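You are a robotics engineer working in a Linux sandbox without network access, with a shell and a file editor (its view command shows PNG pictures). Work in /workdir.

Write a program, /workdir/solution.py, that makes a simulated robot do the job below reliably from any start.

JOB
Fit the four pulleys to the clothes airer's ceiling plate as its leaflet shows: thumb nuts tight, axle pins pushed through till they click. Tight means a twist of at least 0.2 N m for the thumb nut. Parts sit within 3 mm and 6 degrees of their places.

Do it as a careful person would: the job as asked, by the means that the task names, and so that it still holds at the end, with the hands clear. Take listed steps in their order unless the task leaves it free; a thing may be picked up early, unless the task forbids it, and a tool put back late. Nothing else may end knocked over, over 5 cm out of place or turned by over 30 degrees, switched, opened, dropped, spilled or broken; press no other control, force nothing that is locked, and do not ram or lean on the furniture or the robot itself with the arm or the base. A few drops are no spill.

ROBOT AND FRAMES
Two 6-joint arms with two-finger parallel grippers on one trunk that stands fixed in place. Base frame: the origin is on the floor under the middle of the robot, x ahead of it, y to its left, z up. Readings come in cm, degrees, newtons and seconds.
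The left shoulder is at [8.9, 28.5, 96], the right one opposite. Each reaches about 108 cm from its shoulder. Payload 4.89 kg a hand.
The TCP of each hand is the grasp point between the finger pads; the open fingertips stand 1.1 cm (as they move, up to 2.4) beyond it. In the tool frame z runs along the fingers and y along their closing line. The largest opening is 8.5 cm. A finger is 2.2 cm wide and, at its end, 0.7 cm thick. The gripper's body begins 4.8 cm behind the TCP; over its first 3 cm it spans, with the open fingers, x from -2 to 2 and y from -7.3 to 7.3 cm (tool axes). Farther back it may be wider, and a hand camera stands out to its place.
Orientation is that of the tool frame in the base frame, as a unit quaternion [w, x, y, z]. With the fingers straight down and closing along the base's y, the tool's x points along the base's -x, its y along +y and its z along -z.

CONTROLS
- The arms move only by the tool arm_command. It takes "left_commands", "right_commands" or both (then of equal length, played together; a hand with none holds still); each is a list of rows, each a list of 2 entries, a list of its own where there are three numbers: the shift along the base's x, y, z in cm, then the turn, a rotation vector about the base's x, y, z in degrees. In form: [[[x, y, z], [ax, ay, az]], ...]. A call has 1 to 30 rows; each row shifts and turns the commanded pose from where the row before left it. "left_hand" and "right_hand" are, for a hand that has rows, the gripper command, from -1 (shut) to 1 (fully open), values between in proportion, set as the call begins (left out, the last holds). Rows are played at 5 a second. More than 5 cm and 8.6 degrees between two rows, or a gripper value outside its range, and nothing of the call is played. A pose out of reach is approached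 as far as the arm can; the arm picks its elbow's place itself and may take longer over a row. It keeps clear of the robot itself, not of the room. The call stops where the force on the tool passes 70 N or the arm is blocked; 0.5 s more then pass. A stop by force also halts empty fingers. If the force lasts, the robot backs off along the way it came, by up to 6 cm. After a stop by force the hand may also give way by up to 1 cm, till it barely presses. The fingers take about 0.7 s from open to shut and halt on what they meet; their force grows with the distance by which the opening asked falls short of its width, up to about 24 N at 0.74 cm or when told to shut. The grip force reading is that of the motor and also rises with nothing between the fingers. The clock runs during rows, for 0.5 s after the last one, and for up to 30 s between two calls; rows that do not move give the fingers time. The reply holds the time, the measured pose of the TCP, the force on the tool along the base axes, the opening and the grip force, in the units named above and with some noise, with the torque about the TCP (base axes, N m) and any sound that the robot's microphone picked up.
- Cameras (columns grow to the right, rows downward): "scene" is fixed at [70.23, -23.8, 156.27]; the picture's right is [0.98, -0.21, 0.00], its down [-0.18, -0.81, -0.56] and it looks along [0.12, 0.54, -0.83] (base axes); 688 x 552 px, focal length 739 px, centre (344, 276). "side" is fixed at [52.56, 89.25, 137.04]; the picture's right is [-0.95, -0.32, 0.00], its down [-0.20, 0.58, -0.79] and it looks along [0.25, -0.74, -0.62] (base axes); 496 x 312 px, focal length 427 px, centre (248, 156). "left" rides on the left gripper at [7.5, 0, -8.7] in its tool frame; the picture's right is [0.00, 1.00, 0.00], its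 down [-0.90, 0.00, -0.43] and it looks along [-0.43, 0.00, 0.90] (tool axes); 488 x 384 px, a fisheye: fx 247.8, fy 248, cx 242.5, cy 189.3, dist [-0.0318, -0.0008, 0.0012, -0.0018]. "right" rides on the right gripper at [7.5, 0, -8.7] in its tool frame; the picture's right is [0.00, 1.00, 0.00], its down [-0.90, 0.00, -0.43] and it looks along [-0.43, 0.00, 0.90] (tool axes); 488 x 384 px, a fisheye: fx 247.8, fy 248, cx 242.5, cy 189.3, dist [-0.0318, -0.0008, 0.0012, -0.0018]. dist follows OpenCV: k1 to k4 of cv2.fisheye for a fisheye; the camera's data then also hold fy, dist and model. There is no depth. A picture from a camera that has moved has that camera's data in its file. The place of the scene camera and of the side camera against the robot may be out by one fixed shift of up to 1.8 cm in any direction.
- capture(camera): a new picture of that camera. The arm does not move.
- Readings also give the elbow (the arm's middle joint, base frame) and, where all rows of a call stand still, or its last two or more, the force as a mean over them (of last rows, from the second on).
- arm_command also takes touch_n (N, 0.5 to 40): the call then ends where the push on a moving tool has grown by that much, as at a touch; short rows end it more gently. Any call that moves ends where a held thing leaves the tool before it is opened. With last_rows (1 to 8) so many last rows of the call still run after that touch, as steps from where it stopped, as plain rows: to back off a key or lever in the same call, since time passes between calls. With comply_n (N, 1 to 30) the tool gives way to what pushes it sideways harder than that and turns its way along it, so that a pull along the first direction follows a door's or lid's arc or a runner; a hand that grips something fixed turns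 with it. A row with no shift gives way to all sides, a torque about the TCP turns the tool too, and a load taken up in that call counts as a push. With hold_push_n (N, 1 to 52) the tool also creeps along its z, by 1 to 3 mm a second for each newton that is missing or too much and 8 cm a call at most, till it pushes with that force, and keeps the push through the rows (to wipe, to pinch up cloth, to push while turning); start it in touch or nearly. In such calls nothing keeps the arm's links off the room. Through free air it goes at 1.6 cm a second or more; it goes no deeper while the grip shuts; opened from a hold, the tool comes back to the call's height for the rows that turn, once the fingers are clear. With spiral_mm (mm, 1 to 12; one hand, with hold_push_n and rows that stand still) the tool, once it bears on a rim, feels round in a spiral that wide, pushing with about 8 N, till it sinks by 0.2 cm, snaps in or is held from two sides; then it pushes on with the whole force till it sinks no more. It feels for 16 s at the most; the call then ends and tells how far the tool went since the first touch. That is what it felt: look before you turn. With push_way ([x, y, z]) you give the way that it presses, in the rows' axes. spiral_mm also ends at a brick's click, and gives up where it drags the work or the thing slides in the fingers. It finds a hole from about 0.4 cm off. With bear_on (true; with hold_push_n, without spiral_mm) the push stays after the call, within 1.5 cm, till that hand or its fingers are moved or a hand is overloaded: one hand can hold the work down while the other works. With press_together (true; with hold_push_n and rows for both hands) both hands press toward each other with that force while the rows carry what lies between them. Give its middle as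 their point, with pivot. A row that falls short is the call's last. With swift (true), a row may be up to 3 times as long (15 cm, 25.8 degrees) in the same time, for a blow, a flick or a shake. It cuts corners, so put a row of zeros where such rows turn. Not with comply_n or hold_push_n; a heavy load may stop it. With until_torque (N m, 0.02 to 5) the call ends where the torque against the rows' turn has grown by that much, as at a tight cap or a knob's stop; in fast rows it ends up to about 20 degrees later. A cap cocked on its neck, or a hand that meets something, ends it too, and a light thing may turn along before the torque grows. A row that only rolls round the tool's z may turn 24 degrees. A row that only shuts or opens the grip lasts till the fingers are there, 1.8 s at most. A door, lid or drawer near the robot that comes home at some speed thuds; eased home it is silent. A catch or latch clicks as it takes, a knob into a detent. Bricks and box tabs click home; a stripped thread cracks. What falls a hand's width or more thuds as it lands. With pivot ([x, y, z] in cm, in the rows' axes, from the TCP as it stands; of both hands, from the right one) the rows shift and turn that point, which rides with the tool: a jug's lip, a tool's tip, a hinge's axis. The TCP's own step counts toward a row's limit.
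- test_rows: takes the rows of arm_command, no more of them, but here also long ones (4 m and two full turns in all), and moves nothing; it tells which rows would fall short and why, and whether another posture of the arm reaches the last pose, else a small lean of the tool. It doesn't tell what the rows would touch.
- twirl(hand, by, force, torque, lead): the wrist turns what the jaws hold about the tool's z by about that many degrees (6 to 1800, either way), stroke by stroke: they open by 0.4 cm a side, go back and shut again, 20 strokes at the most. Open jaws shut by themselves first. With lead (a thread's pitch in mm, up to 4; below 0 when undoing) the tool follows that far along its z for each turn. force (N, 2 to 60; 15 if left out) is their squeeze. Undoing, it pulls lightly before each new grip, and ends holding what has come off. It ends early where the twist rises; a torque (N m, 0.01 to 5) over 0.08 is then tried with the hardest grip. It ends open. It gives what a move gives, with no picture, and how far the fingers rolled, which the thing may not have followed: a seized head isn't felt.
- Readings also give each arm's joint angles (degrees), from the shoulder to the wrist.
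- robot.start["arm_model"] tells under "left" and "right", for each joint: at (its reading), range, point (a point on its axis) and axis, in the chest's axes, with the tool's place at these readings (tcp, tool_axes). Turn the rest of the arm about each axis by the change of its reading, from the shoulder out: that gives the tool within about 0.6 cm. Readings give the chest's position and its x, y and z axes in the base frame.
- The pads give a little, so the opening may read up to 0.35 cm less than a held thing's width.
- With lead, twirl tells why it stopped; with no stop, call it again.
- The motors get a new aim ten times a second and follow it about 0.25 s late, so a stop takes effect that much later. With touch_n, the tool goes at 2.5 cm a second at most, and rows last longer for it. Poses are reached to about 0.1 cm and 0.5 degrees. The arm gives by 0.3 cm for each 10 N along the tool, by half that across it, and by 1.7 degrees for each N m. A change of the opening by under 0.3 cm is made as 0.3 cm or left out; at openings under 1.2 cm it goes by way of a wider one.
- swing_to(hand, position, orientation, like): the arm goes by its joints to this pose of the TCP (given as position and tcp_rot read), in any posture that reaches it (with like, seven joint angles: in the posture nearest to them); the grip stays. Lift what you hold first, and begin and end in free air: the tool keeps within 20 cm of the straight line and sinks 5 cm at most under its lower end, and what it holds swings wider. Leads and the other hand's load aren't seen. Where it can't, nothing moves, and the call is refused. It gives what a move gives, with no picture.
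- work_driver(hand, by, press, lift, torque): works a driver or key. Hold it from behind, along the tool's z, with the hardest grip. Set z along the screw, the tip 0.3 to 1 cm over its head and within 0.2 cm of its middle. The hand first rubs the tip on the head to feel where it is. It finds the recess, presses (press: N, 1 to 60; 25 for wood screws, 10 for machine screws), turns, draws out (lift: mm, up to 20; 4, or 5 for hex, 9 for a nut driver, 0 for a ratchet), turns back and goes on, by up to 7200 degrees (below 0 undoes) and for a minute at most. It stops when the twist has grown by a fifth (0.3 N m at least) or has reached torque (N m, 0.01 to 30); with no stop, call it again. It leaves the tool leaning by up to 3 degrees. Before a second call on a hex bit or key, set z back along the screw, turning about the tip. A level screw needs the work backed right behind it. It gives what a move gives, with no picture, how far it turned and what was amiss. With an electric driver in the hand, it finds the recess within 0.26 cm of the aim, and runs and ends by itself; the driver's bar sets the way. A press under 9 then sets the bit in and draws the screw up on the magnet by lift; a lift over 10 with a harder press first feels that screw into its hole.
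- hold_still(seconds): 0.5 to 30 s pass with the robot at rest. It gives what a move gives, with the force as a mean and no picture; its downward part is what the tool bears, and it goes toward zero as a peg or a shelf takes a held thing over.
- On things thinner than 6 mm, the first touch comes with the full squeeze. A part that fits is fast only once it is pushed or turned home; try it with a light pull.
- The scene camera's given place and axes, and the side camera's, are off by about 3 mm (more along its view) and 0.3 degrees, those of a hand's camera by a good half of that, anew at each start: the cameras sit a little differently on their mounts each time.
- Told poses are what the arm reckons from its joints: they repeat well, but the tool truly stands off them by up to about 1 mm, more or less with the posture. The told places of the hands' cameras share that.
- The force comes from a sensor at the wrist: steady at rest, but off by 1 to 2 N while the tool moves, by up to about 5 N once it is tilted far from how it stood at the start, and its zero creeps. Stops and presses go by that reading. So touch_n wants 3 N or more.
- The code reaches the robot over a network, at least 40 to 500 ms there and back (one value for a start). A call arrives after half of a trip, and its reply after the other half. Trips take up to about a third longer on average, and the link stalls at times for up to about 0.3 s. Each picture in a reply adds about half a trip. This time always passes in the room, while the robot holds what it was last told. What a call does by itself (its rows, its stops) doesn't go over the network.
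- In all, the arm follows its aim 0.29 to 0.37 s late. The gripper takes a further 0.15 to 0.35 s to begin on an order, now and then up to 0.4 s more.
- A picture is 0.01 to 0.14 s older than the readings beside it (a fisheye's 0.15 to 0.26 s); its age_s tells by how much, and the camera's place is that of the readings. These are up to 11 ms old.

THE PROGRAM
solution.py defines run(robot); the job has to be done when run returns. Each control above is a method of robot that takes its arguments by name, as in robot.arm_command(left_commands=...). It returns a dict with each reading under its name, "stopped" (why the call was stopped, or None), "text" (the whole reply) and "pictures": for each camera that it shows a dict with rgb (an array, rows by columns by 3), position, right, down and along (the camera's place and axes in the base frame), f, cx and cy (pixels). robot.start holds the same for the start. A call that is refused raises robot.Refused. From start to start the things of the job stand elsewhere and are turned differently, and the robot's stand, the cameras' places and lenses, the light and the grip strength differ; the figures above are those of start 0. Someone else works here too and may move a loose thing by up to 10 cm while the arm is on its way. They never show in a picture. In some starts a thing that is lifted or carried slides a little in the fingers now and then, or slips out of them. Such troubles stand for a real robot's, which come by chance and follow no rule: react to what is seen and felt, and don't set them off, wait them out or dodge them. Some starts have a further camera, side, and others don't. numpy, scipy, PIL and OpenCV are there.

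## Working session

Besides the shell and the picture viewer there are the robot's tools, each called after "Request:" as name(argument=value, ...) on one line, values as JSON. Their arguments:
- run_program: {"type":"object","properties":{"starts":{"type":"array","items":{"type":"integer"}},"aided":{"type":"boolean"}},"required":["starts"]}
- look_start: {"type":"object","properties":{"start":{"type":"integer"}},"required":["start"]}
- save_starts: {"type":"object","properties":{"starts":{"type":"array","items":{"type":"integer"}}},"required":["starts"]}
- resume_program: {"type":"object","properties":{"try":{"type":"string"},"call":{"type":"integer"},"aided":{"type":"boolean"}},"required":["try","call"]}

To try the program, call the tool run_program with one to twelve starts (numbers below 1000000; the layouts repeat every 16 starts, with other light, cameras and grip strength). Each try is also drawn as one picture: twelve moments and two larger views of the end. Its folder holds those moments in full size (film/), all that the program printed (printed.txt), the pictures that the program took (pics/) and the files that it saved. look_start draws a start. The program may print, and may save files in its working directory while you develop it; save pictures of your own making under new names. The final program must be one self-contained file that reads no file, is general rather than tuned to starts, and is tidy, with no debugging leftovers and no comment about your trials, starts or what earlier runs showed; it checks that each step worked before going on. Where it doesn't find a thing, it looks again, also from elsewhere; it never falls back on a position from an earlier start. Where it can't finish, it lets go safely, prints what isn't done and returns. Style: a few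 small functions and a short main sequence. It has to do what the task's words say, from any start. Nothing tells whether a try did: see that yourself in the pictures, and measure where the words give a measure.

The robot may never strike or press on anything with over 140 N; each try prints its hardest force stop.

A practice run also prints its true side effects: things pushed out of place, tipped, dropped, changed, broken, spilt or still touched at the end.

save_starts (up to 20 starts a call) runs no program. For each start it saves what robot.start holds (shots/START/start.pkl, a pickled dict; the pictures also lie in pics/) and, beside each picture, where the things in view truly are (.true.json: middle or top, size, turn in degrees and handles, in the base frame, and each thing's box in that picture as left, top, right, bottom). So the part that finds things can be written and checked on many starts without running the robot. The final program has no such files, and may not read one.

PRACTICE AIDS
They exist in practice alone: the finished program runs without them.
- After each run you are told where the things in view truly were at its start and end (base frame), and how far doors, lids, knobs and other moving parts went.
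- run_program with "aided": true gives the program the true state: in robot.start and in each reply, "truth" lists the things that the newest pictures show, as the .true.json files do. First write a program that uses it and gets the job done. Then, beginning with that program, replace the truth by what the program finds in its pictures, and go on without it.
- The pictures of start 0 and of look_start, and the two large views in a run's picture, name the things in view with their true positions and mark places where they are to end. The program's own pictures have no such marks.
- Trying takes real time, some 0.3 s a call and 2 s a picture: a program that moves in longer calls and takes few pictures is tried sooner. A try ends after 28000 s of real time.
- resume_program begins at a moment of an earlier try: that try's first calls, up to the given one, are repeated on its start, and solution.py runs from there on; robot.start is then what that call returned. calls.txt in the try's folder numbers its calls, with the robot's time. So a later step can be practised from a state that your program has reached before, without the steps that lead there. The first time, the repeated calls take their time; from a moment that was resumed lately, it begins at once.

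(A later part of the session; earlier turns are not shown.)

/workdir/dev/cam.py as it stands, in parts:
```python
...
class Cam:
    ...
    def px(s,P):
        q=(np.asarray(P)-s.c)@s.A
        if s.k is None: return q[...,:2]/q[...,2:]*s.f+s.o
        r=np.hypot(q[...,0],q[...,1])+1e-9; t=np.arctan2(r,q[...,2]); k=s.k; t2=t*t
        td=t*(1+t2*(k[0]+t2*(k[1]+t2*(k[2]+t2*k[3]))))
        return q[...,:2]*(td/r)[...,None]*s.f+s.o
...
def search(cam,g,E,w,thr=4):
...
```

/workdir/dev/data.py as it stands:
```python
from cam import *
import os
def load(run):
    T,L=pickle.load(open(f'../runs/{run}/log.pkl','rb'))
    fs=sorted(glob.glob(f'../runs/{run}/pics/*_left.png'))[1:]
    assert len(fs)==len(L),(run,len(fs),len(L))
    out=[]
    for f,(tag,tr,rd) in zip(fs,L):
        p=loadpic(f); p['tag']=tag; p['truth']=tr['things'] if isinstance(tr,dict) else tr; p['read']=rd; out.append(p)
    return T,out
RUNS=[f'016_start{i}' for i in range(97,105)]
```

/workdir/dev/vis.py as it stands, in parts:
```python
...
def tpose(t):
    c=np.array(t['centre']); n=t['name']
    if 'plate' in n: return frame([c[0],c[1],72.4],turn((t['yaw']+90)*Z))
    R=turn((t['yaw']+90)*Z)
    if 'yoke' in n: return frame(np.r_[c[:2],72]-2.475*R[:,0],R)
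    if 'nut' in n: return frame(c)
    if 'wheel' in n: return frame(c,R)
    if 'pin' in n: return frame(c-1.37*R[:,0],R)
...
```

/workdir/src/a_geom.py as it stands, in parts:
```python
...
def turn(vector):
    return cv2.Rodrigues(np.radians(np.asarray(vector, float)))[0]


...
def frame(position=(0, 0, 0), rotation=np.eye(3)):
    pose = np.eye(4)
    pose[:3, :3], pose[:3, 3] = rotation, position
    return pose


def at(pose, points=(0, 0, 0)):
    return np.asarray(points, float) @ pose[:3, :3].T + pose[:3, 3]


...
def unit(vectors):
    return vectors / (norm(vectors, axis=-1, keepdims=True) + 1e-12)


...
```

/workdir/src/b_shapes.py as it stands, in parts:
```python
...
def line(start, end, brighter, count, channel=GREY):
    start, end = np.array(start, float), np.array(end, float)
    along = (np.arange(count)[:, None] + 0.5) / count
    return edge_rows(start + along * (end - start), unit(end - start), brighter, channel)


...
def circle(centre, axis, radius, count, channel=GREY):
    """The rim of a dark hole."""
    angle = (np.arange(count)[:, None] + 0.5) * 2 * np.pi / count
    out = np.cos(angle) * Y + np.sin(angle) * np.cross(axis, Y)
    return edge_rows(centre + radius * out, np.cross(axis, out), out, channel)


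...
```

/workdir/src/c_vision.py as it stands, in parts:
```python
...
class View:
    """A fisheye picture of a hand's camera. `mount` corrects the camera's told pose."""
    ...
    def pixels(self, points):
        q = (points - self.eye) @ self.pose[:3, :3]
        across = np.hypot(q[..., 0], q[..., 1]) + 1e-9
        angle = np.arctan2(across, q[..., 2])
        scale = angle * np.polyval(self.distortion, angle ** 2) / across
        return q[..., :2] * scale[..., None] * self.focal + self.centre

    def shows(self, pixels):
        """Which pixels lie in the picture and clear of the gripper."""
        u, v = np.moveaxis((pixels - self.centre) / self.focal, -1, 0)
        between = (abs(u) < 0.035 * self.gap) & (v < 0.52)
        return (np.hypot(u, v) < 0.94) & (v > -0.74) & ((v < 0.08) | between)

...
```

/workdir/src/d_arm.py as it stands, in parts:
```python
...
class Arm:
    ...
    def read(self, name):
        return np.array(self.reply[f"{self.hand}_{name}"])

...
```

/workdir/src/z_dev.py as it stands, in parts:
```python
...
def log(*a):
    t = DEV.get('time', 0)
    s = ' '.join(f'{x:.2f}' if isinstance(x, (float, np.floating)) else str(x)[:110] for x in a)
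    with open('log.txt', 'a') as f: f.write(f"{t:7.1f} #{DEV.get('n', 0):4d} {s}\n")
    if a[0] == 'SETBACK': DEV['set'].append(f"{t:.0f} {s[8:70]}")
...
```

```bash
cd /workdir; for s in 224 225 226 229 231 233; do echo == $s $(grep STATION runs/019_start$s/log.txt | cut -c23-); awk '/STEP pin/{f=1} /STEP click/{f=0} f' runs/019_start$s/log.txt | grep -v spot | cut -c1-125 | head -22; done
```

```text
== 224 -10.80
  394.0 # 201 STEP pin
  403.7 # 206 take axle pin [64.2  21.96 75.47] [ 0.03 -0.05 -0.03] [0.9 0.5 0.4]
  405.5 # 208    TRUE gripped axle pin [ 0.07  5.   -0.14] yaw -0.79 tilt 90 [72.8, 74.2]
  407.5 # 210 held axle pin [-0.07  0.01  0.  ] 0.62
  407.5 # 210    TRUE held axle pin [ 0.12  4.97 -7.06] yaw -0.79 tilt 90 [72.8, 74.2]
  411.2 # 213 plate [67.82 12.72 72.34] -0.51 0.15
  411.2 # 213 SETBACK insert_pin the plate is not to be seen None
  425.8 # 222 take axle pin [63.98 26.95 75.47] [0.04 0.02 0.04] [ 0.6 -0.3  1. ]
  427.5 # 224    TRUE gripped axle pin [ 0.05  0.05 -0.14] yaw 0.40 tilt 90 [72.8, 74.2]
  429.6 # 226 held axle pin [0.02 0.   0.  ] 0.65
  429.6 # 226    TRUE held axle pin [ 0.01  0.02 -0.11] yaw 0.40 tilt 90 [79.8, 81.2]
  433.5 # 229 plate [68.09 13.35 72.73] 1.21 0.18
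  433.5 # 229 SETBACK insert_pin the plate is not to be seen None
== 225 -3.60
  254.5 # 144 STEP pin
  262.9 # 149 take axle pin [70.43 21.06 75.41] [-0.02 -0.07  0.05] [-0.4 -0.4 -0.1]
  264.5 # 151    TRUE gripped axle pin [-0.15  5.05 -0.08] yaw 0.08 tilt 90 [72.8, 74.2]
  266.0 # 153 held axle pin [-0.01 -0.11  0.  ] 0.74
  266.0 # 153    TRUE held axle pin [-0.08  5.07 -6.95] yaw 0.08 tilt 90 [72.8, 74.2]
  269.1 # 156 plate [81.7  18.02 72.49] -4.66 0.81
  269.1 # 156    TRUE hover axle pin [-5.03 11.72 -0.55] yaw 7.79 tilt 90 [72.8, 74.2]
  270.4 # 157   pin 3.11 [0. 0. 0.] [-3.11 -0.04  0.03]
  271.6 # 158   pin 2.90 [-0.22  0.28 -0.2 ] [-2.9  -0.1  -0.01]
  272.8 # 159   pin 2.60 [-0.1  -0.01 -0.3 ] [-2.6  -0.04 -0.03]
  273.9 # 160   pin 2.50 [-3.24 -0.87  1.7 ] [-2.5  -0.06  0.05]
  275.1 # 161   pin 2.14 [-0.28 -0.22 -0.4 ] [-2.14 -0.09  0.05]
  276.3 # 162   pin 1.91 [-0.89 -1.38  0.9 ] [-1.91 -0.06  0.06]
  277.4 # 163   pin 1.74 [-2.97 -0.44  1.4 ] [-1.74 -0.14  0.1 ]
  278.6 # 164   pin 1.48 [-2.73 -0.93  0.4 ] [-1.48 -0.11  0.09]
  279.8 # 165   pin 1.24 [-2.52 -1.11  0.7 ] [-1.24 -0.11  0.1 ]
  280.9 # 166   pin 1.07 [-3.94 -0.92  1.2 ] [-1.07 -0.09  0.11]
  282.1 # 167   pin 0.92 [-8.51  1.01  2.6 ] [-0.92 -0.13  0.11]
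  283.5 # 168   pin 0.79 [-10.61   0.94   0.6 ] [-0.79 -0.07  0.1 ]
  284.6 # 169   pin 0.53 [-11.74   2.45   1.  ] [-0.53  0.03  0.12]
  288.3 # 173    TRUE inserted axle pin [-7.99 10.84 -1.54] yaw 7.66 tilt 90 [72.8, 74.2]
== 226 -10.80
  312.7 # 143 STEP pin
  323.3 # 148 take axle pin [66.47  9.91 75.41] [-0.   -0.01 -0.03] [-0.4  0.8  0.9]
  325.6 # 150    TRUE gripped axle pin [-0.01  5.03 -0.08] yaw -0.35 tilt 90 [72.8, 74.2]
  327.9 # 152 held axle pin [ 0.02 -0.1  -0.  ] 0.74
  327.9 # 152    TRUE held axle pin [ 0.06  4.99 -7.05] yaw -0.35 tilt 90 [72.8, 74.2]
  332.1 # 155 plate [70.39  5.29 72.6 ] 1.00 0.18
  332.1 # 155 SETBACK insert_pin the plate is not to be seen None
  346.3 # 163 take axle pin [66.47 14.82 75.41] [-0.02 -0.03  0.02] [-0.6  1.   0.7]
  348.3 # 165    TRUE gripped axle pin [-0.14  0.04 -0.08] yaw -0.30 tilt 90 [72.8, 74.2]
  350.6 # 167 held axle pin [-0.06 -0.1   0.  ] 0.62
  350.6 # 167    TRUE held axle pin [-0.14 -0.01 -0.1 ] yaw -0.30 tilt 90 [79.7, 81.2]
  354.7 # 170 plate [70.43  5.18 72.62] 1.29 0.20
  354.7 # 170 SETBACK insert_pin the plate is not to be seen None
== 229 3.60
  278.4 # 145 STEP pin
  287.0 # 150 take axle pin [67.06 16.96 75.37] [ 0.02  0.02 -0.01] [-0.1  0.9 -0.1]
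  288.8 # 152    TRUE gripped axle pin [-0.11  5.03 -0.04] yaw 0.21 tilt 90 [72.8, 74.2]
  290.5 # 154 held axle pin [ 0.02 -0.08  0.  ] 0.84
  290.5 # 154    TRUE held axle pin [-0.02  4.96 -6.95] yaw 0.21 tilt 90 [72.8, 74.2]
  297.8 # 157 plate [81.03 11.62 72.44] -178.08 0.89
  297.8 # 157    TRUE hover axle pin [17.38 -8.18 -1.96] yaw -4.66 tilt 90 [72.8, 74.2]
  299.3 # 158   pin 3.12 [0. 0. 0.] [-3.12  0.   -0.01]
  300.6 # 159   pin 2.88 [-0.09  0.2   0.1 ] [-2.88  0.03 -0.03]
  301.8 # 160   pin 2.65 [-0.31 -0.19 -0.2 ] [-2.65  0.01 -0.07]
  303.0 # 161   pin 2.39 [-0.  -0.1 -0.4] [-2.39  0.01 -0.02]
  304.3 # 162   pin 2.27 [-3.06 -1.7  -0.9 ] [-2.27 -0.05 -0.01]
  305.5 # 163   pin 1.88 [-0.32 -0.49 -0.3 ] [-1.88 -0.05 -0.05]
  306.7 # 164   pin 1.70 [-1.52 -0.55  0.6 ] [-1.7  -0.08 -0.01]
  307.9 # 165   pin 1.51 [-3.42 -0.59 -0.3 ] [-1.51 -0.1  -0.02]
  309.2 # 166   pin 1.18 [-2.81 -0.11 -0.3 ] [-1.18 -0.1  -0.02]
  310.4 # 167   pin 0.96 [-2.91 -0.2  -0.5 ] [-0.96 -0.09 -0.01]
  311.7 # 168   pin 0.78 [-6.99  0.33 -0.4 ] [-0.78 -0.09 -0.03]
  312.9 # 169   pin 0.71 [-10.09   0.44   0.3 ] [-0.71 -0.1   0.02]
  314.1 # 170   pin 0.57 [-13.01  -0.16  -0.4 ] [-0.57 -0.11  0.  ]
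  318.2 # 174    TRUE inserted axle pin [14.41 -7.08 -1.5 ] yaw -4.92 tilt 90 [72.8, 74.2]
== 231 -10.80
  274.0 # 164 STEP pin
  280.7 # 168 take axle pin [66.76 27.49 75.3 ] [ 0.03  0.01 -0.08] [-0.3 -0.7  0.9]
  282.2 # 170    TRUE gripped axle pin [0.08 4.95 0.03] yaw -1.41 tilt 90 [72.8, 74.2]
  284.4 # 172 held axle pin [0.03 0.   0.  ] 0.68
  284.4 # 172    TRUE held axle pin [ 0.17  5.06 -6.9 ] yaw -1.41 tilt 90 [72.8, 74.2]
  288.7 # 175 plate [69.87 16.32 72.38] 17.46 0.05
  288.7 # 175 SETBACK insert_pin the plate is not to be seen None
  298.9 # 183 take axle pin [66.64 32.57 75.3 ] [-0.03 -0.01  0.  ] [-0.2 -0.4  1. ]
  300.3 # 185    TRUE gripped axle pin [-0.    0.01  0.03] yaw 0.22 tilt 90 [72.8, 74.2]
  301.7 # 187 held axle pin [ 0.02 -0.17  0.  ] 0.72
  301.7 # 187    TRUE held axle pin [-0.    0.07  0.01] yaw 0.22 tilt 89 [79.7, 81.1]
  304.8 # 190 plate [69.75 16.47 72.36] 17.52 0.06
  304.8 # 190 SETBACK insert_pin the plate is not to be seen None
== 233 -3.60
  261.8 # 132 STEP pin
  269.4 # 136 take axle pin [60.26 19.12 75.29] [ 0.04  0.06 -0.06] [1.  0.3 0.6]
  271.1 # 138    TRUE gripped axle pin [-0.03  5.04  0.04] yaw -0.16 tilt 90 [72.8, 74.2]
  273.2 # 140 held axle pin [ 0.13 -0.03 -0.  ] 0.88
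  273.2 # 140    TRUE held axle pin [-0.01  5.   -6.78] yaw -0.16 tilt 90 [72.8, 74.2]
  276.6 # 143 plate [64.06 16.98 72.2 ] 0.89 0.28
  276.6 # 143 SETBACK insert_pin the plate is not to be seen None
  287.5 # 150 take axle pin [60.26 24.08 75.29] [-0.02  0.02  0.01] [0.6 0.5 0.5]
  289.1 # 152    TRUE gripped axle pin [-0.12  0.08  0.04] yaw -0.15 tilt 90 [72.8, 74.2]
  290.9 # 154 held axle pin [-0.13 -0.04 -0.  ] 0.75
  290.9 # 154    TRUE held axle pin [-0.14 -0.01  0.05] yaw -0.15 tilt 90 [79.7, 81.0]
  294.5 # 157 plate [64.08 17.6  72.65] 0.86 0.25
  294.5 # 157 SETBACK insert_pin the plate is not to be seen None
```

```bash
cd /workdir; cat > dev/drops.py <<'EOF'
import pickle,glob,numpy as np
rows=[]
for f in sorted(glob.glob('/workdir/runs/019_start*/samples.pkl')):
    S=pickle.load(open(f,'rb')); st=f.split('start')[1][:3]
    i=0
    while i<len(S):
        s=S[i]
        if s['tag'] in('drop','SLIP'):
            T=s['truth']; T=T['things'] if isinstance(T,dict) else T
            prev=S[i-1]['truth']; prev=prev['things'] if isinstance(prev,dict) else prev
            w=s['extra']['where']
            old=[t['centre'] for t in prev if s['part'] in t['name'] and t['centre'][2]<77]
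            c=[t for t in T if s['part'] in t['name']]
            new=[t for t in c if all(np.linalg.norm(np.subtract(t['centre'],o))>0.25 for o in old)] or c
            t=min(new,key=lambda t:np.linalg.norm(w[:2]-t['centre'][:2])) if new else None
            if t: rows.append((s['part'],round(float(s['extra']['h']),1),s['tag'][0],st,i,round(np.linalg.norm(w[:2]-t['centre'][:2]),1),t['tilt'],t['foot_top_z']))
            i+=3
        else: i+=1
if __name__=='__main__':
  for p in ('yoke','thumb nut','wheel','axle pin'):
    print(p)
    for h in sorted({r[1] for r in rows if r[0]==p}):
        print('  h',h,' | '.join(f"{r[2] if r[2]=='S' else ''}{r[3][1:]}.{r[4]} d{r[5]} t{r[6]} {r[7][0]-72:.1f}-{r[7][1]-72:.1f}" for r in rows if r[0]==p and r[1]==h))
EOF
python dev/drops.py; grep -h "TRUE before drop" runs/019_*/log.txt | awk '{print}' | sed 's/.*drop//' | awk -F'[][]' '{split($2,a," "); if (a[1]^2+a[2]^2+a[3]^2>0.09 && a[1]^2+a[2]^2+a[3]^2<9) print}'; grep -c "take " runs/019_*/log.txt | tr '\n' ' '; grep -h -B3 "held thing left" runs/019_*/log.txt | cut -c1-120
```

```text
yoke
  h 2.0 24.39 d2.6 t90 0.0-3.4 | 24.47 d2.6 t90 0.0-3.4 | 26.37 d2.7 t90 0.0-3.4 | 26.45 d2.5 t90 0.0-3.4 | 27.39 d2.4 t90 0.0-3.4 | 29.33 d2.3 t90 0.0-3.4 | 29.37 d2.3 t90 0.0-3.4 | 32.43 d2.8 t90 0.0-3.4 | 32.47 d2.8 t90 0.0-3.4 | 35.33 d3.2 t90 0.0-3.4
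  h 3.5 27.47 d3.0 t90 0.0-3.4 | 28.40 d3.0 t90 0.0-3.4 | 28.44 d3.8 t90 0.0-3.4 | 28.48 d3.9 t90 0.0-3.4 | 29.41 d2.9 t172 0.0-7.4 | 33.37 d3.3 t90 0.0-3.4 | 33.41 d2.8 t90 0.0-3.4 | 34.43 d3.6 t90 0.0-3.4
  h 5.0 24.43 d3.2 t90 0.0-3.4 | 25.43 d3.2 t85 0.0-5.0 | 25.47 d4.1 t90 0.0-3.4 | 26.41 d2.8 t90 0.0-3.4 | 30.46 d3.3 t90 0.0-3.4 | 31.36 d1.9 t107 0.4-5.7 | 32.39 d3.4 t90 0.0-3.4 | 34.35 d3.3 t90 0.0-3.4 | 34.39 d3.0 t90 0.0-3.4 | 35.37 d4.2 t90 0.0-3.4
  h 7.0 25.39 d2.1 t86 0.0-3.9 | 27.43 d1.4 t106 0.4-5.6 | 30.42 d2.0 t101 0.4-5.1 | 31.40 d2.2 t85 0.2-4.2 | 31.44 d2.3 t90 0.4-3.8 | 33.45 d4.5 t90 0.0-3.4 | 35.41 d4.8 t90 0.0-3.0
  h 8.1 S30.38 d2.2 t90 0.0-3.4
thumb nut
  h 2.0 24.27 d0.1 t0 0.0-1.4 | 24.31 d0.0 t0 0.0-1.4 | 25.27 d0.1 t0 0.0-1.4 | 26.33 d0.7 t0 0.0-1.4 | 28.32 d0.2 t0 0.0-1.4 | 29.29 d4.8 t180 0.0-1.4 | 31.32 d0.1 t0 0.0-1.4 | 34.27 d0.1 t0 0.0-1.4 | 35.21 d1.4 t90 0.0-2.6
  h 3.5 25.31 d93.3 t90 -72.5--68.9 | 26.29 d0.2 t0 0.0-1.4 | 27.27 d1.4 t90 -0.4-3.0 | 27.31 d0.1 t0 0.0-1.4 | 30.31 d0.1 t0 0.0-1.4 | 31.28 d0.1 t0 0.0-1.4 | 32.31 d3.4 t180 0.0-1.4 | 34.31 d0.2 t0 0.0-1.4
  h 5.0 24.35 d0.9 t0 0.0-1.4 | 25.35 d3.3 t180 0.4-1.8 | 28.36 d0.4 t0 0.4-1.8 | 30.27 d0.0 t0 0.4-1.8 | 32.27 d1.8 t90 -0.4-3.0 | 32.35 d0.4 t0 0.0-1.4 | 33.25 d2.3 t90 -0.4-3.0 | 33.33 d0.3 t41 -0.2-3.1 | 35.25 d0.8 t34 -0.6-2.5 | 35.29 d67.3 t180 -72.0--70.6
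  h 7.0 26.25 d4.5 t171 0.3-2.2 | 27.35 d0.1 t0 0.0-1.4 | 28.28 d0.1 t0 0.0-1.4 | 30.35 d0.5 t39 -0.6-2.6 | 33.29 d3.8 t168 0.0-1.9
wheel
  h 2.0 27.15 d0.2 t90 0.5-4.2 | 28.24 d0.2 t90 -0.1-4.9 | 30.16 d0.3 t90 -0.2-5.0 | 31.13 d0.2 t90 -0.2-5.0 | 33.13 d0.1 t90 -0.2-5.0 | 33.17 d0.1 t90 0.5-4.4 | 34.19 d0.0 t90 0.5-4.3
  h 3.5 24.19 d0.2 t90 0.3-4.5 | 25.15 d1.3 t0 1.5-2.8 | 25.19 d0.0 t90 0.2-4.6 | 25.23 d0.2 t90 -0.1-4.8 | 26.13 d0.1 t90 0.4-4.4 | 26.17 d0.0 t90 0.1-4.7 | 26.21 d0.3 t90 0.0-4.8 | 28.16 d0.2 t90 0.5-4.2 | 29.15 d0.2 t90 0.3-4.5 | 30.23 d0.0 t90 0.1-4.7 | 32.15 d0.0 t90 0.5-4.2 | 34.23 d0.0 t90 0.1-4.7 | 35.17 d0.2 t90 0.5-4.3
  h 5.0 24.15 d0.0 t90 0.4-4.2 | 24.23 d2.1 t180 1.5-2.8 | 27.19 d3.2 t0 0.0-1.3 | 27.23 d0.2 t90 0.1-4.7 | 28.20 d0.3 t90 -0.1-4.7 | 31.17 d0.2 t90 0.5-4.2 | 33.21 d10.2 t0 0.0-1.3
  h 7.0 29.19 d9.5 t90 -0.2-4.0 | 31.21 d0.4 t92 0.1-4.6 | 32.19 d0.1 t90 0.4-4.4 | 32.23 d0.1 t90 0.4-4.2 | 34.15 d0.0 t90 0.1-4.5
  h 8.5 S30.19 d4.8 t90 -0.2-5.0
axle pin
  h 2.0 24.7 d1.7 t90 0.8-2.2 | 25.3 d1.5 t90 0.6-2.4 | 25.11 d1.6 t90 0.8-2.2 | 31.5 d1.6 t90 0.8-2.2 | 32.7 d1.6 t90 0.7-2.3 | 32.11 d5.4 t90 0.8-2.2 | 34.3 d9.6 t90 2.1-3.9 | 35.5 d1.8 t90 0.6-2.4 | 35.13 d1.8 t90 0.6-2.4
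  h 3.5 24.11 d1.7 t90 0.6-2.4 | 25.7 d1.5 t90 0.8-2.2 | 26.5 d1.5 t90 0.8-2.2 | 26.9 d1.6 t90 0.6-2.4 | 27.7 d1.6 t90 0.7-2.3 | 28.12 d1.8 t90 0.7-2.3 | 29.3 d1.6 t90 0.8-2.2 | 30.4 d1.5 t90 0.8-2.2 | 30.12 d1.6 t90 0.8-2.2 | 31.9 d1.6 t90 0.8-2.2 | 34.7 d1.7 t90 0.6-2.4
  h 5.0 27.3 d3.8 t90 0.8-2.2 | 28.4 d1.7 t90 0.8-2.2 | 29.11 d9.0 t90 -0.1-1.5 | 30.8 d3.2 t90 0.8-2.2 | 32.3 d1.6 t90 -0.2-1.6 | 35.9 d3.3 t90 0.8-2.2
  h 7.0 27.11 d1.7 t90 0.5-2.5 | 28.8 d10.1 t90 0.8-2.2 | 29.7 d2.1 t90 0.1-2.1 | 33.5 d2.5 t93 -0.1-1.7 | 33.9 d2.9 t90 0.6-2.4 | 34.11 d0.2 t126 -0.1-3.5
runs/019_start224/log.txt:16 runs/019_start225/log.txt:16 runs/019_start226/log.txt:16 runs/019_start227/log.txt:16 runs/019_start228/log.txt:16 runs/019_start229/log.txt:14 runs/019_start230/log.txt:16 runs/019_start231/log.txt:16 runs/019_start232/log.txt:16 runs/019_start233/log.txt:16 runs/019_start234/log.txt:15 runs/019_start235/log.txt:14   616.6 # 345   spot wheel [75.21 51.89 74.37] -3.13 1.72
  623.6 # 349 take wheel [70.27 52.17 76.07] [ 0.07  0.01 -0.08] [-0.3  0.1  0.3]
  625.9 # 351    TRUE gripped wheel [-0.08  0.04  0.03] yaw 2.17 tilt 90 [72.5, 76.2]
  628.1 # 352    STOPPED stopped in row 3 (left hand): the held thing left the tool; the commanded pose is now the measu
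--
  769.9 # 442   spot yoke [89.67 15.2  71.97] -6.38 1.57
  774.8 # 444 take yoke [90.52 23.93 75.67] [ 0.02  0.04 -0.06] [ 0.4  0.8 -0.5]
  776.5 # 446    TRUE gripped yoke [0.   0.05 0.03] yaw 0.07 tilt 90 [72.0, 75.4]
  778.5 # 447    STOPPED stopped in row 3 (left hand): the held thing left the tool; the commanded pose is now the measu
```

```bash
cd /workdir; cat dev/vis.py; cat > dev/samp.py <<'EOF'
import pickle,glob,numpy as np,cv2,sys
exec(open('/workdir/dev/vis.py').read())
_S={}
def samples(st,run='019'):
    if (st,run) not in _S: _S[st,run]=pickle.load(open(f'/workdir/runs/{run}_start{st}/samples.pkl','rb'))
    return _S[st,run]
def things(s):
    T=s['truth']; return T['things'] if isinstance(T,dict) else T
def sview(s): return View(s['picture'],s['width'],s['mount'])
def dropped(st,i):
    S=samples(st); s=S[i]; w=s['extra']['where']
    old=[t['centre'] for t in things(S[i-1]) if s['part'] in t['name'] and t['centre'][2]<77]
    c=[t for t in things(s) if s['part'] in t['name']]
    new=[t for t in c if all(np.linalg.norm(np.subtract(t['centre'],o))>0.25 for o in old)] or c
    return min(new,key=lambda t:np.linalg.norm(w[:2]-t['centre'][:2]))
def crop(img,px,r=50,k=2):
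    M=np.float32([[k,0,k*(r-px[0])+(k-1)/2],[0,k,k*(r-px[1])+(k-1)/2]])
    return cv2.warpAffine(img,M,(2*r*k,2*r*k),flags=cv2.INTER_CUBIC)
def sheet(tiles,cols,name):
    while len(tiles)%cols: tiles.append(np.zeros_like(tiles[0]))
    cv2.imwrite(f'/workdir/v/{name}.png',np.vstack([np.hstack(tiles[i:i+cols]) for i in range(0,len(tiles),cols)])[:,:,::-1])
if __name__=='__main__':
    tiles=[]
    for key in sys.argv[1:]:
        st,i=key.split('.'); st=200+int(st); i=int(i); t=dropped(st,i)
        for s in samples(st)[i:i+3]:
            im=crop(s['picture']['rgb'],sview(s).pixels(np.array(t['centre'])),52).copy(); cv2.putText(im,key,(2,12),0,0.45,(255,255,0)); tiles.append(im)
    sheet(tiles,6,'s')
EOF
python dev/samp.py 29.41 35.41 25.43 31.36 27.43 30.42 25.39 31.40 29.29 24.27 35.21 33.33
```

```text
import glob,json,pickle,time,sys
for f in ('a_geom','b_shapes','c_vision'): exec(open(f'/workdir/src/{f}.py').read())
np.set_printoptions(suppress=True,linewidth=200,precision=2)
from data import load,RUNS
from cam import grid,loadpic
def view(p,mount=np.zeros(6),gap=None):
    v=View(p,p['read']['left_width'] if gap is None else gap,mount); v.pic=p; return v
def draw(v,outline,pose,size=None,out=300,gam=.7):
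    rows=outline_at(outline,pose,v.eye); u=v.pixels(rows[:,:3]); ok=v.shows(u)
    c=((u.max(0)+u.min(0))/2); size=size or int(np.ptp(u,axis=0).max()+24); k=out/size
    M=np.array([[k,0,out/2-k*c[0]],[0,k,out/2-k*c[1]]])
    im=(255*(v.pic['rgb'][:,:,::-1]/255.)**gam).astype(np.uint8)
    o=cv2.warpAffine(im,M,(out,out),flags=cv2.INTER_CUBIC)
    for p,g in zip(u@M[:,:2].T+M[:,2],ok): cv2.circle(o,(int(p[0]*16),int(p[1]*16)),18,(0,255,0) if g else (0,0,255),-1,cv2.LINE_AA,4)
    return o
def tpose(t):
    c=np.array(t['centre']); n=t['name']
    if 'plate' in n: return frame([c[0],c[1],72.4],turn((t['yaw']+90)*Z))
    R=turn((t['yaw']+90)*Z)
    if 'yoke' in n: return frame(np.r_[c[:2],72]-2.475*R[:,0],R)
    if 'nut' in n: return frame(c)
    if 'wheel' in n: return frame(c,R)
    if 'pin' in n: return frame(c-1.37*R[:,0],R)
def tool(p):
    q=p['read']['left_tcp_rot']; return frame(p['read']['left_position'],Rotation.from_quat([*q[1:],q[0]]).as_matrix())
```

View /workdir/v/s.png

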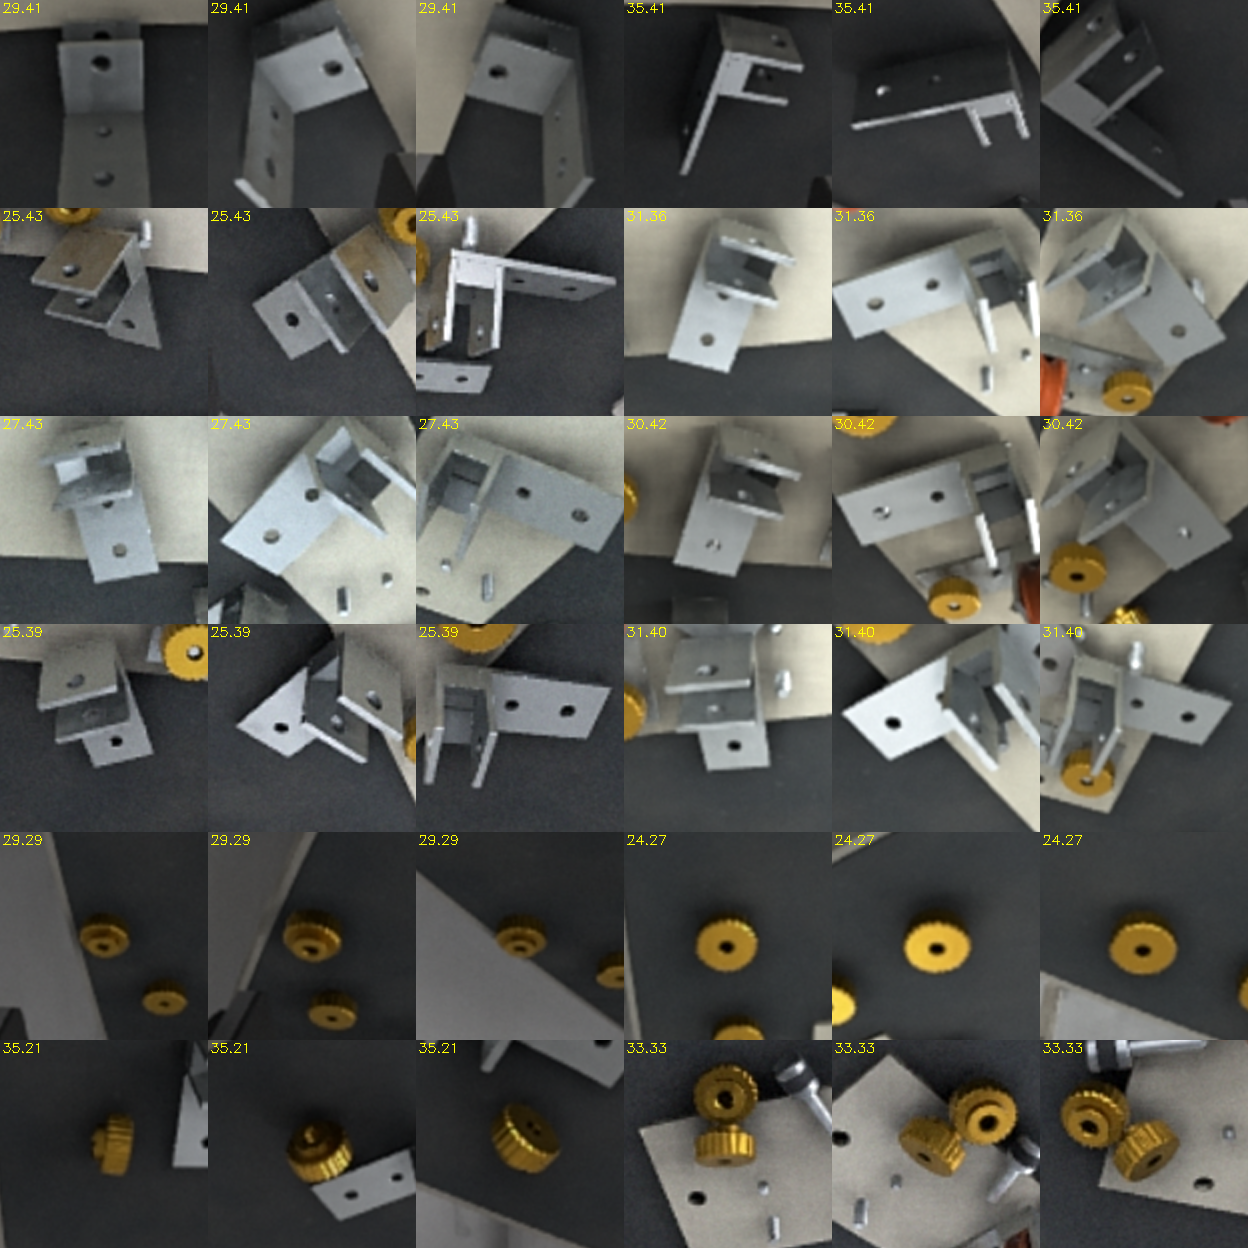

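```bash
cd /workdir; python - <<'EOF'
import glob,re,numpy as np
from collections import defaultdict
D=defaultdict(list)
for f in sorted(glob.glob('runs/01[789]_start*/log.txt')):
    g=None
    for l in open(f):
        m=re.search(r'TRUE (gripped|held|before drop) (.*?) \[(.*?)\] yaw (\S+) tilt (\S+)',l)
        if not m: continue
        v=np.array([float(x) for x in m[3].split()]+[float(m[4]),float(m[5])])
        if m[1]=='gripped': g=v; continue
        if g is None or abs(g[:3]).max()>2: continue
        d=v-g
        D[m[2]].append(d)
        if np.linalg.norm(d[:3])>0.19 or abs(d[4])>1 or (m[2]!='thumb nut' and abs(d[3])>1.5): print(f[5:17],l.strip()[:120],np.round(d,2))
for k,v in D.items(): print(k,len(v),np.round(np.std(v,0),2))
EOF
grep -h SETBACK runs/019_*/log.txt | grep -v -E "click|tight|not to be seen" | cut -c1-100; grep -h -A1 spiral runs/019_*/log.txt | cut -c1-500; grep -h "TRUE placed" runs/019_*/log.txt | cut -c17-100 | sort -k3,3 | awk 'NR%2==0'
```

```text
yoke 75 [0.06 0.05 0.03 0.32 0.  ]
thumb nut 67 [5.000e-02 4.000e-02 4.000e-02 7.275e+01 1.700e-01]
wheel 44 [0.04 0.04 0.04 0.19 0.  ]
axle pin 36 [0.04 0.05 0.04 0.05 0.16]
  525.2 # 310 SETBACK drop the wheel is gone fail
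  549.0 # 324 SETBACK drop the fingers missed the thumb nut fail
  628.1 # 352 SETBACK drop the wheel slipped out SLIP
  778.5 # 447 SETBACK drop the yoke slipped out SLIP
  489.9 # 330 SETBACK drop the fingers met something beside the thumb nut fail
 TRUE placed thumb nut [ 0.06 -0.06  0.12] yaw -96.00 tilt 0 [73.3, 74.7]
 TRUE placed thumb nut [-0.01  0.01 -0.14] yaw -171.00 tilt 0 [73.3, 74.7]
 TRUE placed thumb nut [-0.04 -0.05  0.03] yaw 82.00 tilt 0 [73.3, 74.7]
 TRUE placed thumb nut [-0.09  0.   -0.05] yaw 134.00 tilt 0 [73.3, 74.7]
 TRUE placed thumb nut [-0.1   0.1   0.04] yaw -154.00 tilt 0 [73.3, 74.7]
 TRUE placed thumb nut [0.07 0.1  0.04] yaw 30.00 tilt 0 [73.3, 74.7]
 TRUE placed wheel [ 0.13 -0.21  0.05] yaw 0.25 tilt 90 [73.0, 76.8]
 TRUE placed wheel [-0.04  0.11  0.04] yaw -1.56 tilt 90 [73.0, 76.8]
 TRUE placed wheel [-0.05 -0.02  0.03] yaw -0.85 tilt 90 [73.0, 76.9]
 TRUE placed wheel [-0.09  0.01 -0.08] yaw -1.09 tilt 91 [73.0, 76.8]
 TRUE placed wheel [-0.14  0.06 -0.05] yaw 0.47 tilt 90 [73.0, 76.8]
 TRUE placed wheel [0.1  0.02 0.04] yaw -1.74 tilt 91 [73.0, 76.8]
 TRUE placed yoke [ 0.05 -0.07 -0.04] yaw -0.25 tilt 90 [72.4, 75.8]
 TRUE placed yoke [ 0.08 -0.17  0.05] yaw 0.55 tilt 90 [72.4, 75.8]
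 TRUE placed yoke [-0.    0.04 -0.08] yaw 0.17 tilt 90 [72.4, 75.8]
 TRUE placed yoke [-0.04 -0.04  0.03] yaw -0.81 tilt 90 [72.4, 75.8]
 TRUE placed yoke [-0.12  0.02 -0.08] yaw 1.00 tilt 90 [72.4, 75.8]
 TRUE placed yoke [0.14 0.15 0.04] yaw 0.56 tilt 90 [72.4, 75.8]
```

```bash
cd /workdir; cat > dev/big.py <<'EOF'
exec(open('/workdir/dev/samp.py').read().split("if __name__")[0])
tiles=[]
for key in sys.argv[1:]:
    st,i,j,r=key.split('.'); st=200+int(st); i=int(i); t=dropped(st,i); s=samples(st)[i+int(j)]; r=int(r)
    im=crop(s['picture']['rgb'],sview(s).pixels(np.array(t['centre'])),r,180//r); im=(255*(im/255)**0.7).astype(np.uint8); cv2.putText(im,key,(2,12),0,0.45,(255,255,0)); tiles.append(im)
sheet(tiles,4,'s')
EOF
python dev/big.py 25.43.2.60 35.41.0.60 27.43.1.60 31.40.2.60 33.21.1.45 27.19.1.45 25.15.0.45 29.19.1.45 32.3.1.36 33.5.1.36 32.27.1.30 32.31.1.30
```

```text
(no output)
```

View /workdir/v/s.png

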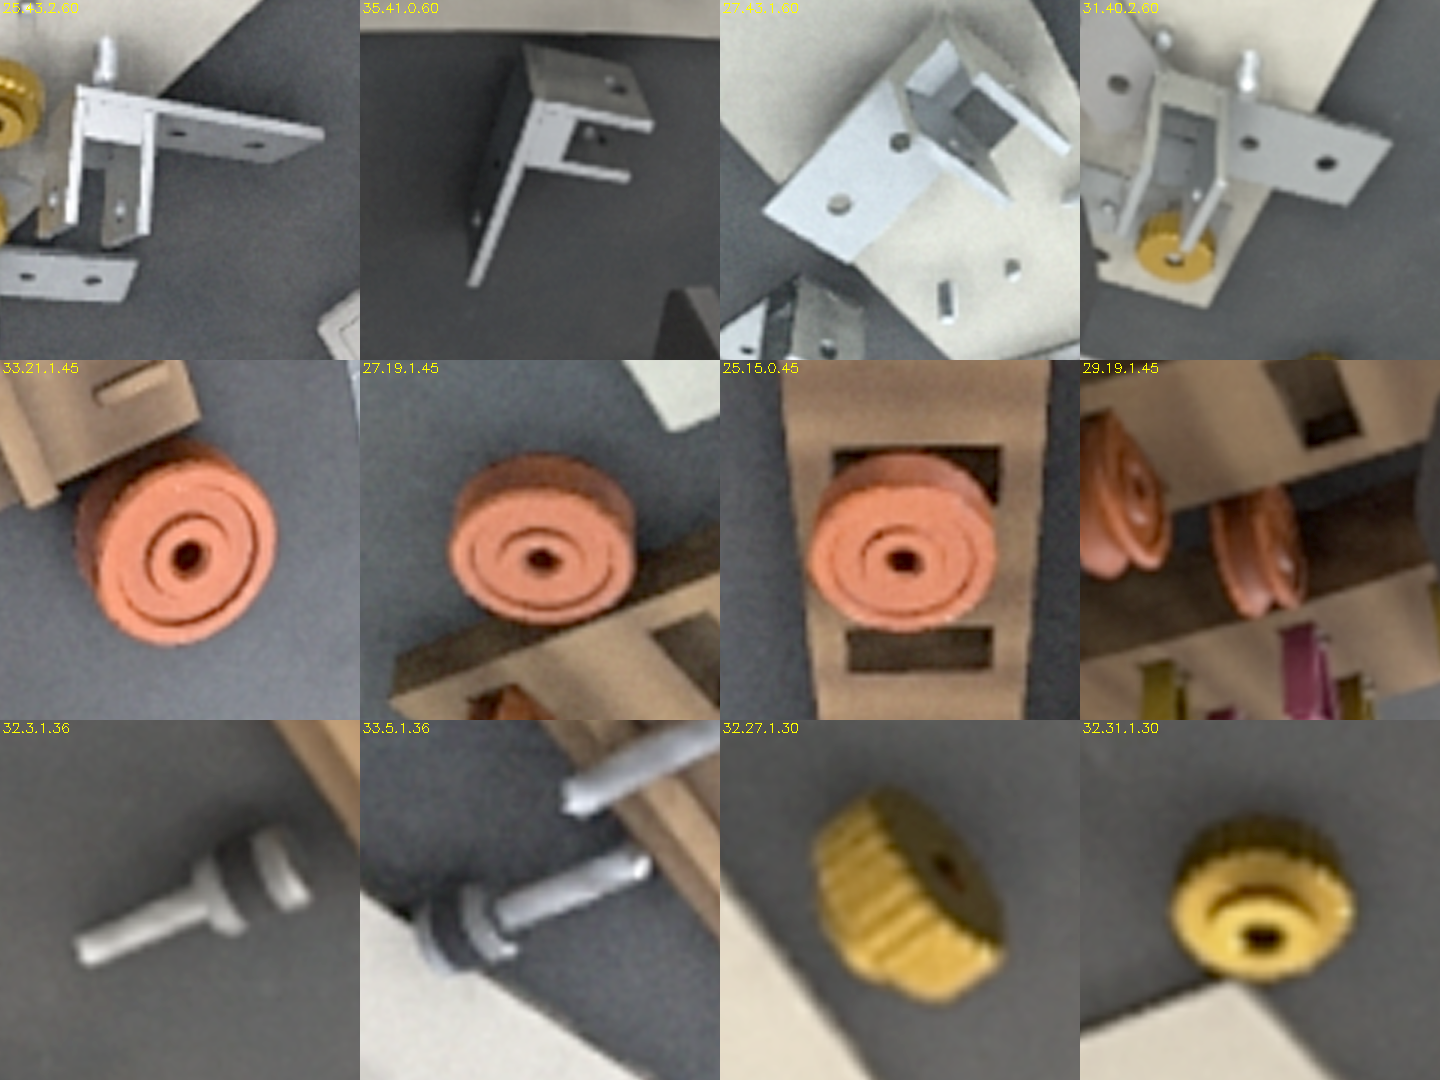

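```bash
cd /workdir; cat > dev/solid.py <<'EOF'
class Solid(NamedTuple):
    """A box, or the cylinder that fills it along `axis` (0 for x, 2 for z)."""
    low: tuple
    high: tuple
    axis: int = None

    def holds(self, points):
        half = np.subtract(self.high, self.low) / 2
        off = abs(points - self.low - half) / (half - 0.03)
        if self.axis is not None:
            off[..., 1] = np.hypot(off[..., 1], off[..., 2 - self.axis])
        return off.max(-1) < 1

    def edges(self, sight):
        low, high = np.array(self.low), np.array(self.high)
        if self.axis is None:
            corners = np.array(list(product(*zip(low, high))))
            ends = [pair for pair in combinations(corners, 2) if (pair[0] != pair[1]).sum() == 1]
            rims = []
        else:
            axis, radius = np.eye(3)[self.axis], high[1]
            side = radius * unit(np.cross(axis, sight))
            ends = [(low * axis + s * side, high * axis + s * side) for s in (-1, 1)]
            rims = [circle(end * axis, axis, radius, int(radius * 25)) for end in (low, high)]
        return np.vstack(rims + [line(a, b, 0 * Z, int(norm(b - a) / 0.25)) for a, b in ends])[:, :6]


def drum_solid(axis, radius, start, end):
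    low, high = np.full(3, -radius), np.full(3, radius)
    low[axis], high[axis] = start, end
    return Solid(low, high, axis)


class Body:
    """A part's shape as seen from any side."""
    def __init__(self, solids, holes, lies):
        self.solids, self.lies = solids, np.array([turn(lie) for lie in lies])
        self.sights = unit(np.random.default_rng(0).normal(size=(500, 3)))
        self.edges = np.float32([self.seen_from(sight, holes) for sight in self.sights])
        self.hull = np.vstack([solid.edges(unit(X + Y + Z))[::2, :3] for solid in solids])
        self.middle = (self.hull.min(0) + self.hull.max(0)) / 2

    def seen_from(self, sight, holes):
        rows = np.vstack([solid.edges(sight) for solid in self.solids]
                         + [circle(*hole, 10)[:, :6] for hole in holes])
        rays = rows[:, None, :3] + np.arange(0.1, 6, 0.15)[:, None] * sight
        rows = rows[~np.any([solid.holds(rays) for solid in self.solids], axis=(0, 2))]
        return rows[np.linspace(0, len(rows) - 1, 72).astype(int)]

BODIES = {
 'yoke': Body([Solid((-1.05, -1.5, 0), (6, 1.5, 0.3)), Solid((-1.05, -1.5, 0.25), (-0.75, 1.5, 3.4)), Solid((0.75, -1.5, 0.25), (1.05, 1.5, 3.4))],
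              [([x, 0, z], Z, 0.3) for x in (2.2, 4.6) for z in (0, 0.3)] + [([x, 0, 2.56], X, 0.33) for x in (-1.05, 1.05)],
              [0 * X, 0 * X, 90 * X, -90 * X, -90 * Y, 148 * Y]),
 'thumb nut': Body([drum_solid(2, 1.24, -0.3, 0.7), drum_solid(2, 0.7, -0.7, -0.25)], [(z * Z, Z, 0.28) for z in (-0.7, 0.7)], [0 * X, 90 * X, 180 * X]),
 'wheel': Body([drum_solid(0, 1.83, -0.63, 0.63)], [(x * X, X, 0.32) for x in (-0.63, 0.63)], [0 * X, 90 * Y]),
 'axle pin': Body([drum_solid(0, 0.7, -0.35, 0.35), drum_solid(0, 0.28, 0.3, 3.4)], [], [0 * X, 7 * Y]),
}

def fields(view, rgb, name, blur):
    rgb = np.sqrt(np.clip(rgb, 0, None))
    dy, dx = np.gradient(cv2.GaussianBlur(rgb, (0, 0), 0.7), axis=(0, 1))
    tensor = np.dstack([(dx * dx - dy * dy).sum(2), (2 * dx * dy).sum(2)]) / ((dx * dx + dy * dy).sum(2, keepdims=True) + EPS ** 2)
    return cv2.GaussianBlur(tensor, (0, 0), blur)
EPS = 0.04
def prep(view, picture):
    rgb = picture["rgb"].astype(np.float32)
    rgb /= np.median((rgb / (rgb.mean(2, keepdims=True) + 1e-3))[20:200, 80:-80], axis=(0, 1)) * 100
    view.rgb = rgb
    r, g, b = np.moveaxis(cv2.GaussianBlur(rgb, (0, 0), 0.7) + 0.02, 2, 0)
    table = np.percentile(g[20:200, 80:-80], 25)
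    ramp = lambda x, a, b: np.clip((x - a) / (b - a), 0, 1)
    steel = ramp(b / r, 0.9, 0.98) * ramp(b / table, 1.25, 1.6)
    view.masks = {'yoke': steel, 'axle pin': steel, 'thumb nut': ramp(b / g, 0.65, 0.5) * ramp(g / r, 0.55, 0.62) * ramp(g / r, 0.98, 0.9),
                  'wheel': ramp(g / r, 0.62, 0.55) * ramp(b / g, 0.95, 0.85)}
    return view

def lookup(view, image, pixels):
    return cv2.remap(image, np.float32(pixels), None, cv2.INTER_LINEAR).reshape(*pixels.shape[:2], -1) * view.shows(pixels)[..., None]

def match(views, maps, body, rotations, places):
    score = 0
    for view, image in zip(views, maps):
        sights = np.einsum("nji,nj->ni", rotations, view.eye - places)
        rows = body.edges[(sights @ body.sights.T).argmax(1)]
        points, tangents = ((rows[..., :3] - body.middle) @ rotations.transpose(0, 2, 1) + places[:, None], rows[..., 3:] @ rotations.transpose(0, 2, 1))
        pixels = view.pixels(points)
        u, v = np.moveaxis(unit(view.pixels(points + 0.05 * tangents) - pixels), 2, 0)
        seen = lookup(view, image, pixels)
        score += (seen[..., 0] * (v * v - u * u) - 2 * seen[..., 1] * u * v + COL * seen[..., 2]).mean(1)
    return score / len(views)
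COL = 0.5
def search(views, name, centre, reach, level, taken, rng=np.random.default_rng(0)):
    body = BODIES[name]
    ticks = np.arange(-reach, reach, 0.3)
    grid = np.stack(np.meshgrid(ticks, ticks, [0.6, 1.4, 2.2], indexing='ij'), -1).reshape(len(ticks), -1, 3) + np.r_[centre[:2], level]
    weight = np.prod([lookup(view, cv2.GaussianBlur(view.masks[name], (0, 0), 3), view.pixels(grid)) + 0.05 for view in views], axis=0).ravel()
    grid = grid.reshape(-1, 3)
    if len(taken): weight *= cKDTree(taken[:, :2]).query(grid[:, :2])[0] > 0.9
    count = 20000
    rotations = (Rotation.from_rotvec(rng.normal(size=(count, 3)) * rng.uniform(0, 0.5, (count, 1)) + 0 * Z).as_matrix()
                 @ Rotation.from_euler('z', rng.uniform(0, 2 * np.pi, (count, 1))).as_matrix() @ rng.choice(body.lies, count))
    places = rng.choice(grid, count, p=weight / weight.sum()) + rng.normal(size=(count, 3)) * np.ptp(body.hull, axis=0).max() / 8
    places[:, 2] = level - (rotations[:, 2] @ (body.hull - body.middle).T).min(1) + abs(rng.normal(size=count)) * 0.7
    for step, keep in zip(np.geomspace(0.45, 0.025, 12), np.geomspace(600, 5, 12).astype(int)):
        maps = [np.dstack([fields(view, view.rgb, name, 7 * step + 0.3), cv2.GaussianBlur(view.masks[name], (0, 0), 7 * step + 1.5)]) for view in views]
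        scores = match(views, maps, body, rotations, places)
        best = np.argsort(-scores)[:keep]
        rotations, places = rotations[best], places[best]
        for _ in range(2):
            brood = max(8, 1200 // keep)
            noise = rng.normal(size=(2, brood, keep, 3)) * step * rng.uniform(0.2, 1, (2, brood, keep, 1))
            noise[:, 0] = 0
            tried = Rotation.from_rotvec(noise[0].reshape(-1, 3) * 2 / np.ptp(body.hull, axis=0).max()).as_matrix() @ np.tile(rotations, (brood, 1, 1)), (places + noise[1]).reshape(-1, 3)
            scores = match(views, maps, body, *tried).reshape(brood, keep)
            best = scores.argmax(0) * keep + np.arange(keep)
            rotations, places = tried[0][best], tried[1][best]
    best = scores.max(0).argmax()
    return scores.max(), frame(places[best], rotations[best]) @ frame(-body.middle)
EOF
cat > dev/t9.py <<'EOF'
exec(open('/workdir/dev/samp.py').read().split("if __name__")[0])
from itertools import product, combinations
from scipy.spatial import cKDTree
exec(open('/workdir/dev/solid.py').read())
from drops import rows as DROPS
def case(st,i):
    S=samples(st)[i:i+3]; t=dropped(st,i); name=S[0]['part']
    views=[prep(sview(s),s['picture']) for s in S]
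    others=[o for s in S for o in things(s) if np.linalg.norm(np.subtract(o['centre'],t['centre']))>0.3 and 'plate' not in o['name']]
    taken=[at(tpose(o),BODIES[o['name'].replace('pulley ','')].hull) for o in others if (name in o['name'] or (name in('yoke','axle pin') and ('yoke' in o['name'] or 'pin' in o['name'])))]
    return S,t,name,views,np.vstack(taken) if taken else np.zeros((0,3))
def overlay(s,view,name,pose,c,label):
    body=BODIES[name]; px=view.pixels(np.array(c)); r=52 if name=='yoke' else 35; k=104//r+(name!='yoke')*1; k=2 if r==52 else 3
    im=crop(s['picture']['rgb'],px,r,k); im=cv2.resize((255*(im/255)**0.75).astype(np.uint8),(208,208)); f=208/(2*r)
    rows=body.edges[(at(inv(pose),view.eye)@body.sights.T).argmax()]
    for p in (view.pixels(at(pose,rows[:,:3]))-px+r)*f: cv2.circle(im,(int(p[0]*16),int(p[1]*16)),16,(0,255,0),-1,cv2.LINE_AA,4)
    cv2.putText(im,label,(2,12),0,0.45,(255,255,0)); return im
if __name__=='__main__':
    tiles=[]
    for key in sys.argv[1:]:
        st,i=key.split('.'); st=200+int(st); i=int(i)
        S,t,name,views,taken=case(st,i); t0=time.time()
        sc,pose=search(views,name,S[0]['extra']['where'],6,72,taken)
        print(key,name,round(sc,2),at(pose,BODIES[name].middle)-t['centre'],t['tilt'],round(np.degrees(np.arccos(pose[2,2 if 'nut' in name else 0]))),round(time.time()-t0,1))
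        for s,v in zip(S,views): tiles.append(overlay(s,v,name,pose,t['centre'],key))
    sheet(tiles,6,'s')
EOF
cd dev; python t9.py 29.41 35.41 25.43 31.36 27.43 30.42 25.39 31.40 32.31 24.27 35.21 35.25
```

```text
29.41 yoke 0.84 [ 0.05 -0.07  0.08] 172 8 4.0
35.41 yoke 0.74 [-0.1   0.2  -0.04] 90 90 3.9
25.43 yoke 0.81 [ 0.08 -0.05  0.06] 85 94 3.8
31.36 yoke 0.89 [ 0.02 -0.14 -0.03] 107 73 4.0
27.43 yoke 0.82 [-0.02  0.08 -0.03] 106 74 3.7
30.42 yoke 0.69 [0.06 0.05 0.01] 101 79 4.2
25.39 yoke 0.83 [ 0.13 -0.03 -0.  ] 86 93 4.2
31.40 yoke 0.76 [ 0.03 -0.17 -0.08] 85 95 4.1
32.31 thumb nut 1.07 [ 0.02 -0.   -0.01] 180 175 3.8
24.27 thumb nut 1.15 [ 0.04 -0.1   0.11] 0 6 3.7
35.21 thumb nut 0.85 [-0.06  0.22 -0.  ] 90 91 3.6
35.25 thumb nut 0.96 [-0.08  0.16 -0.01] 34 33 3.4
```

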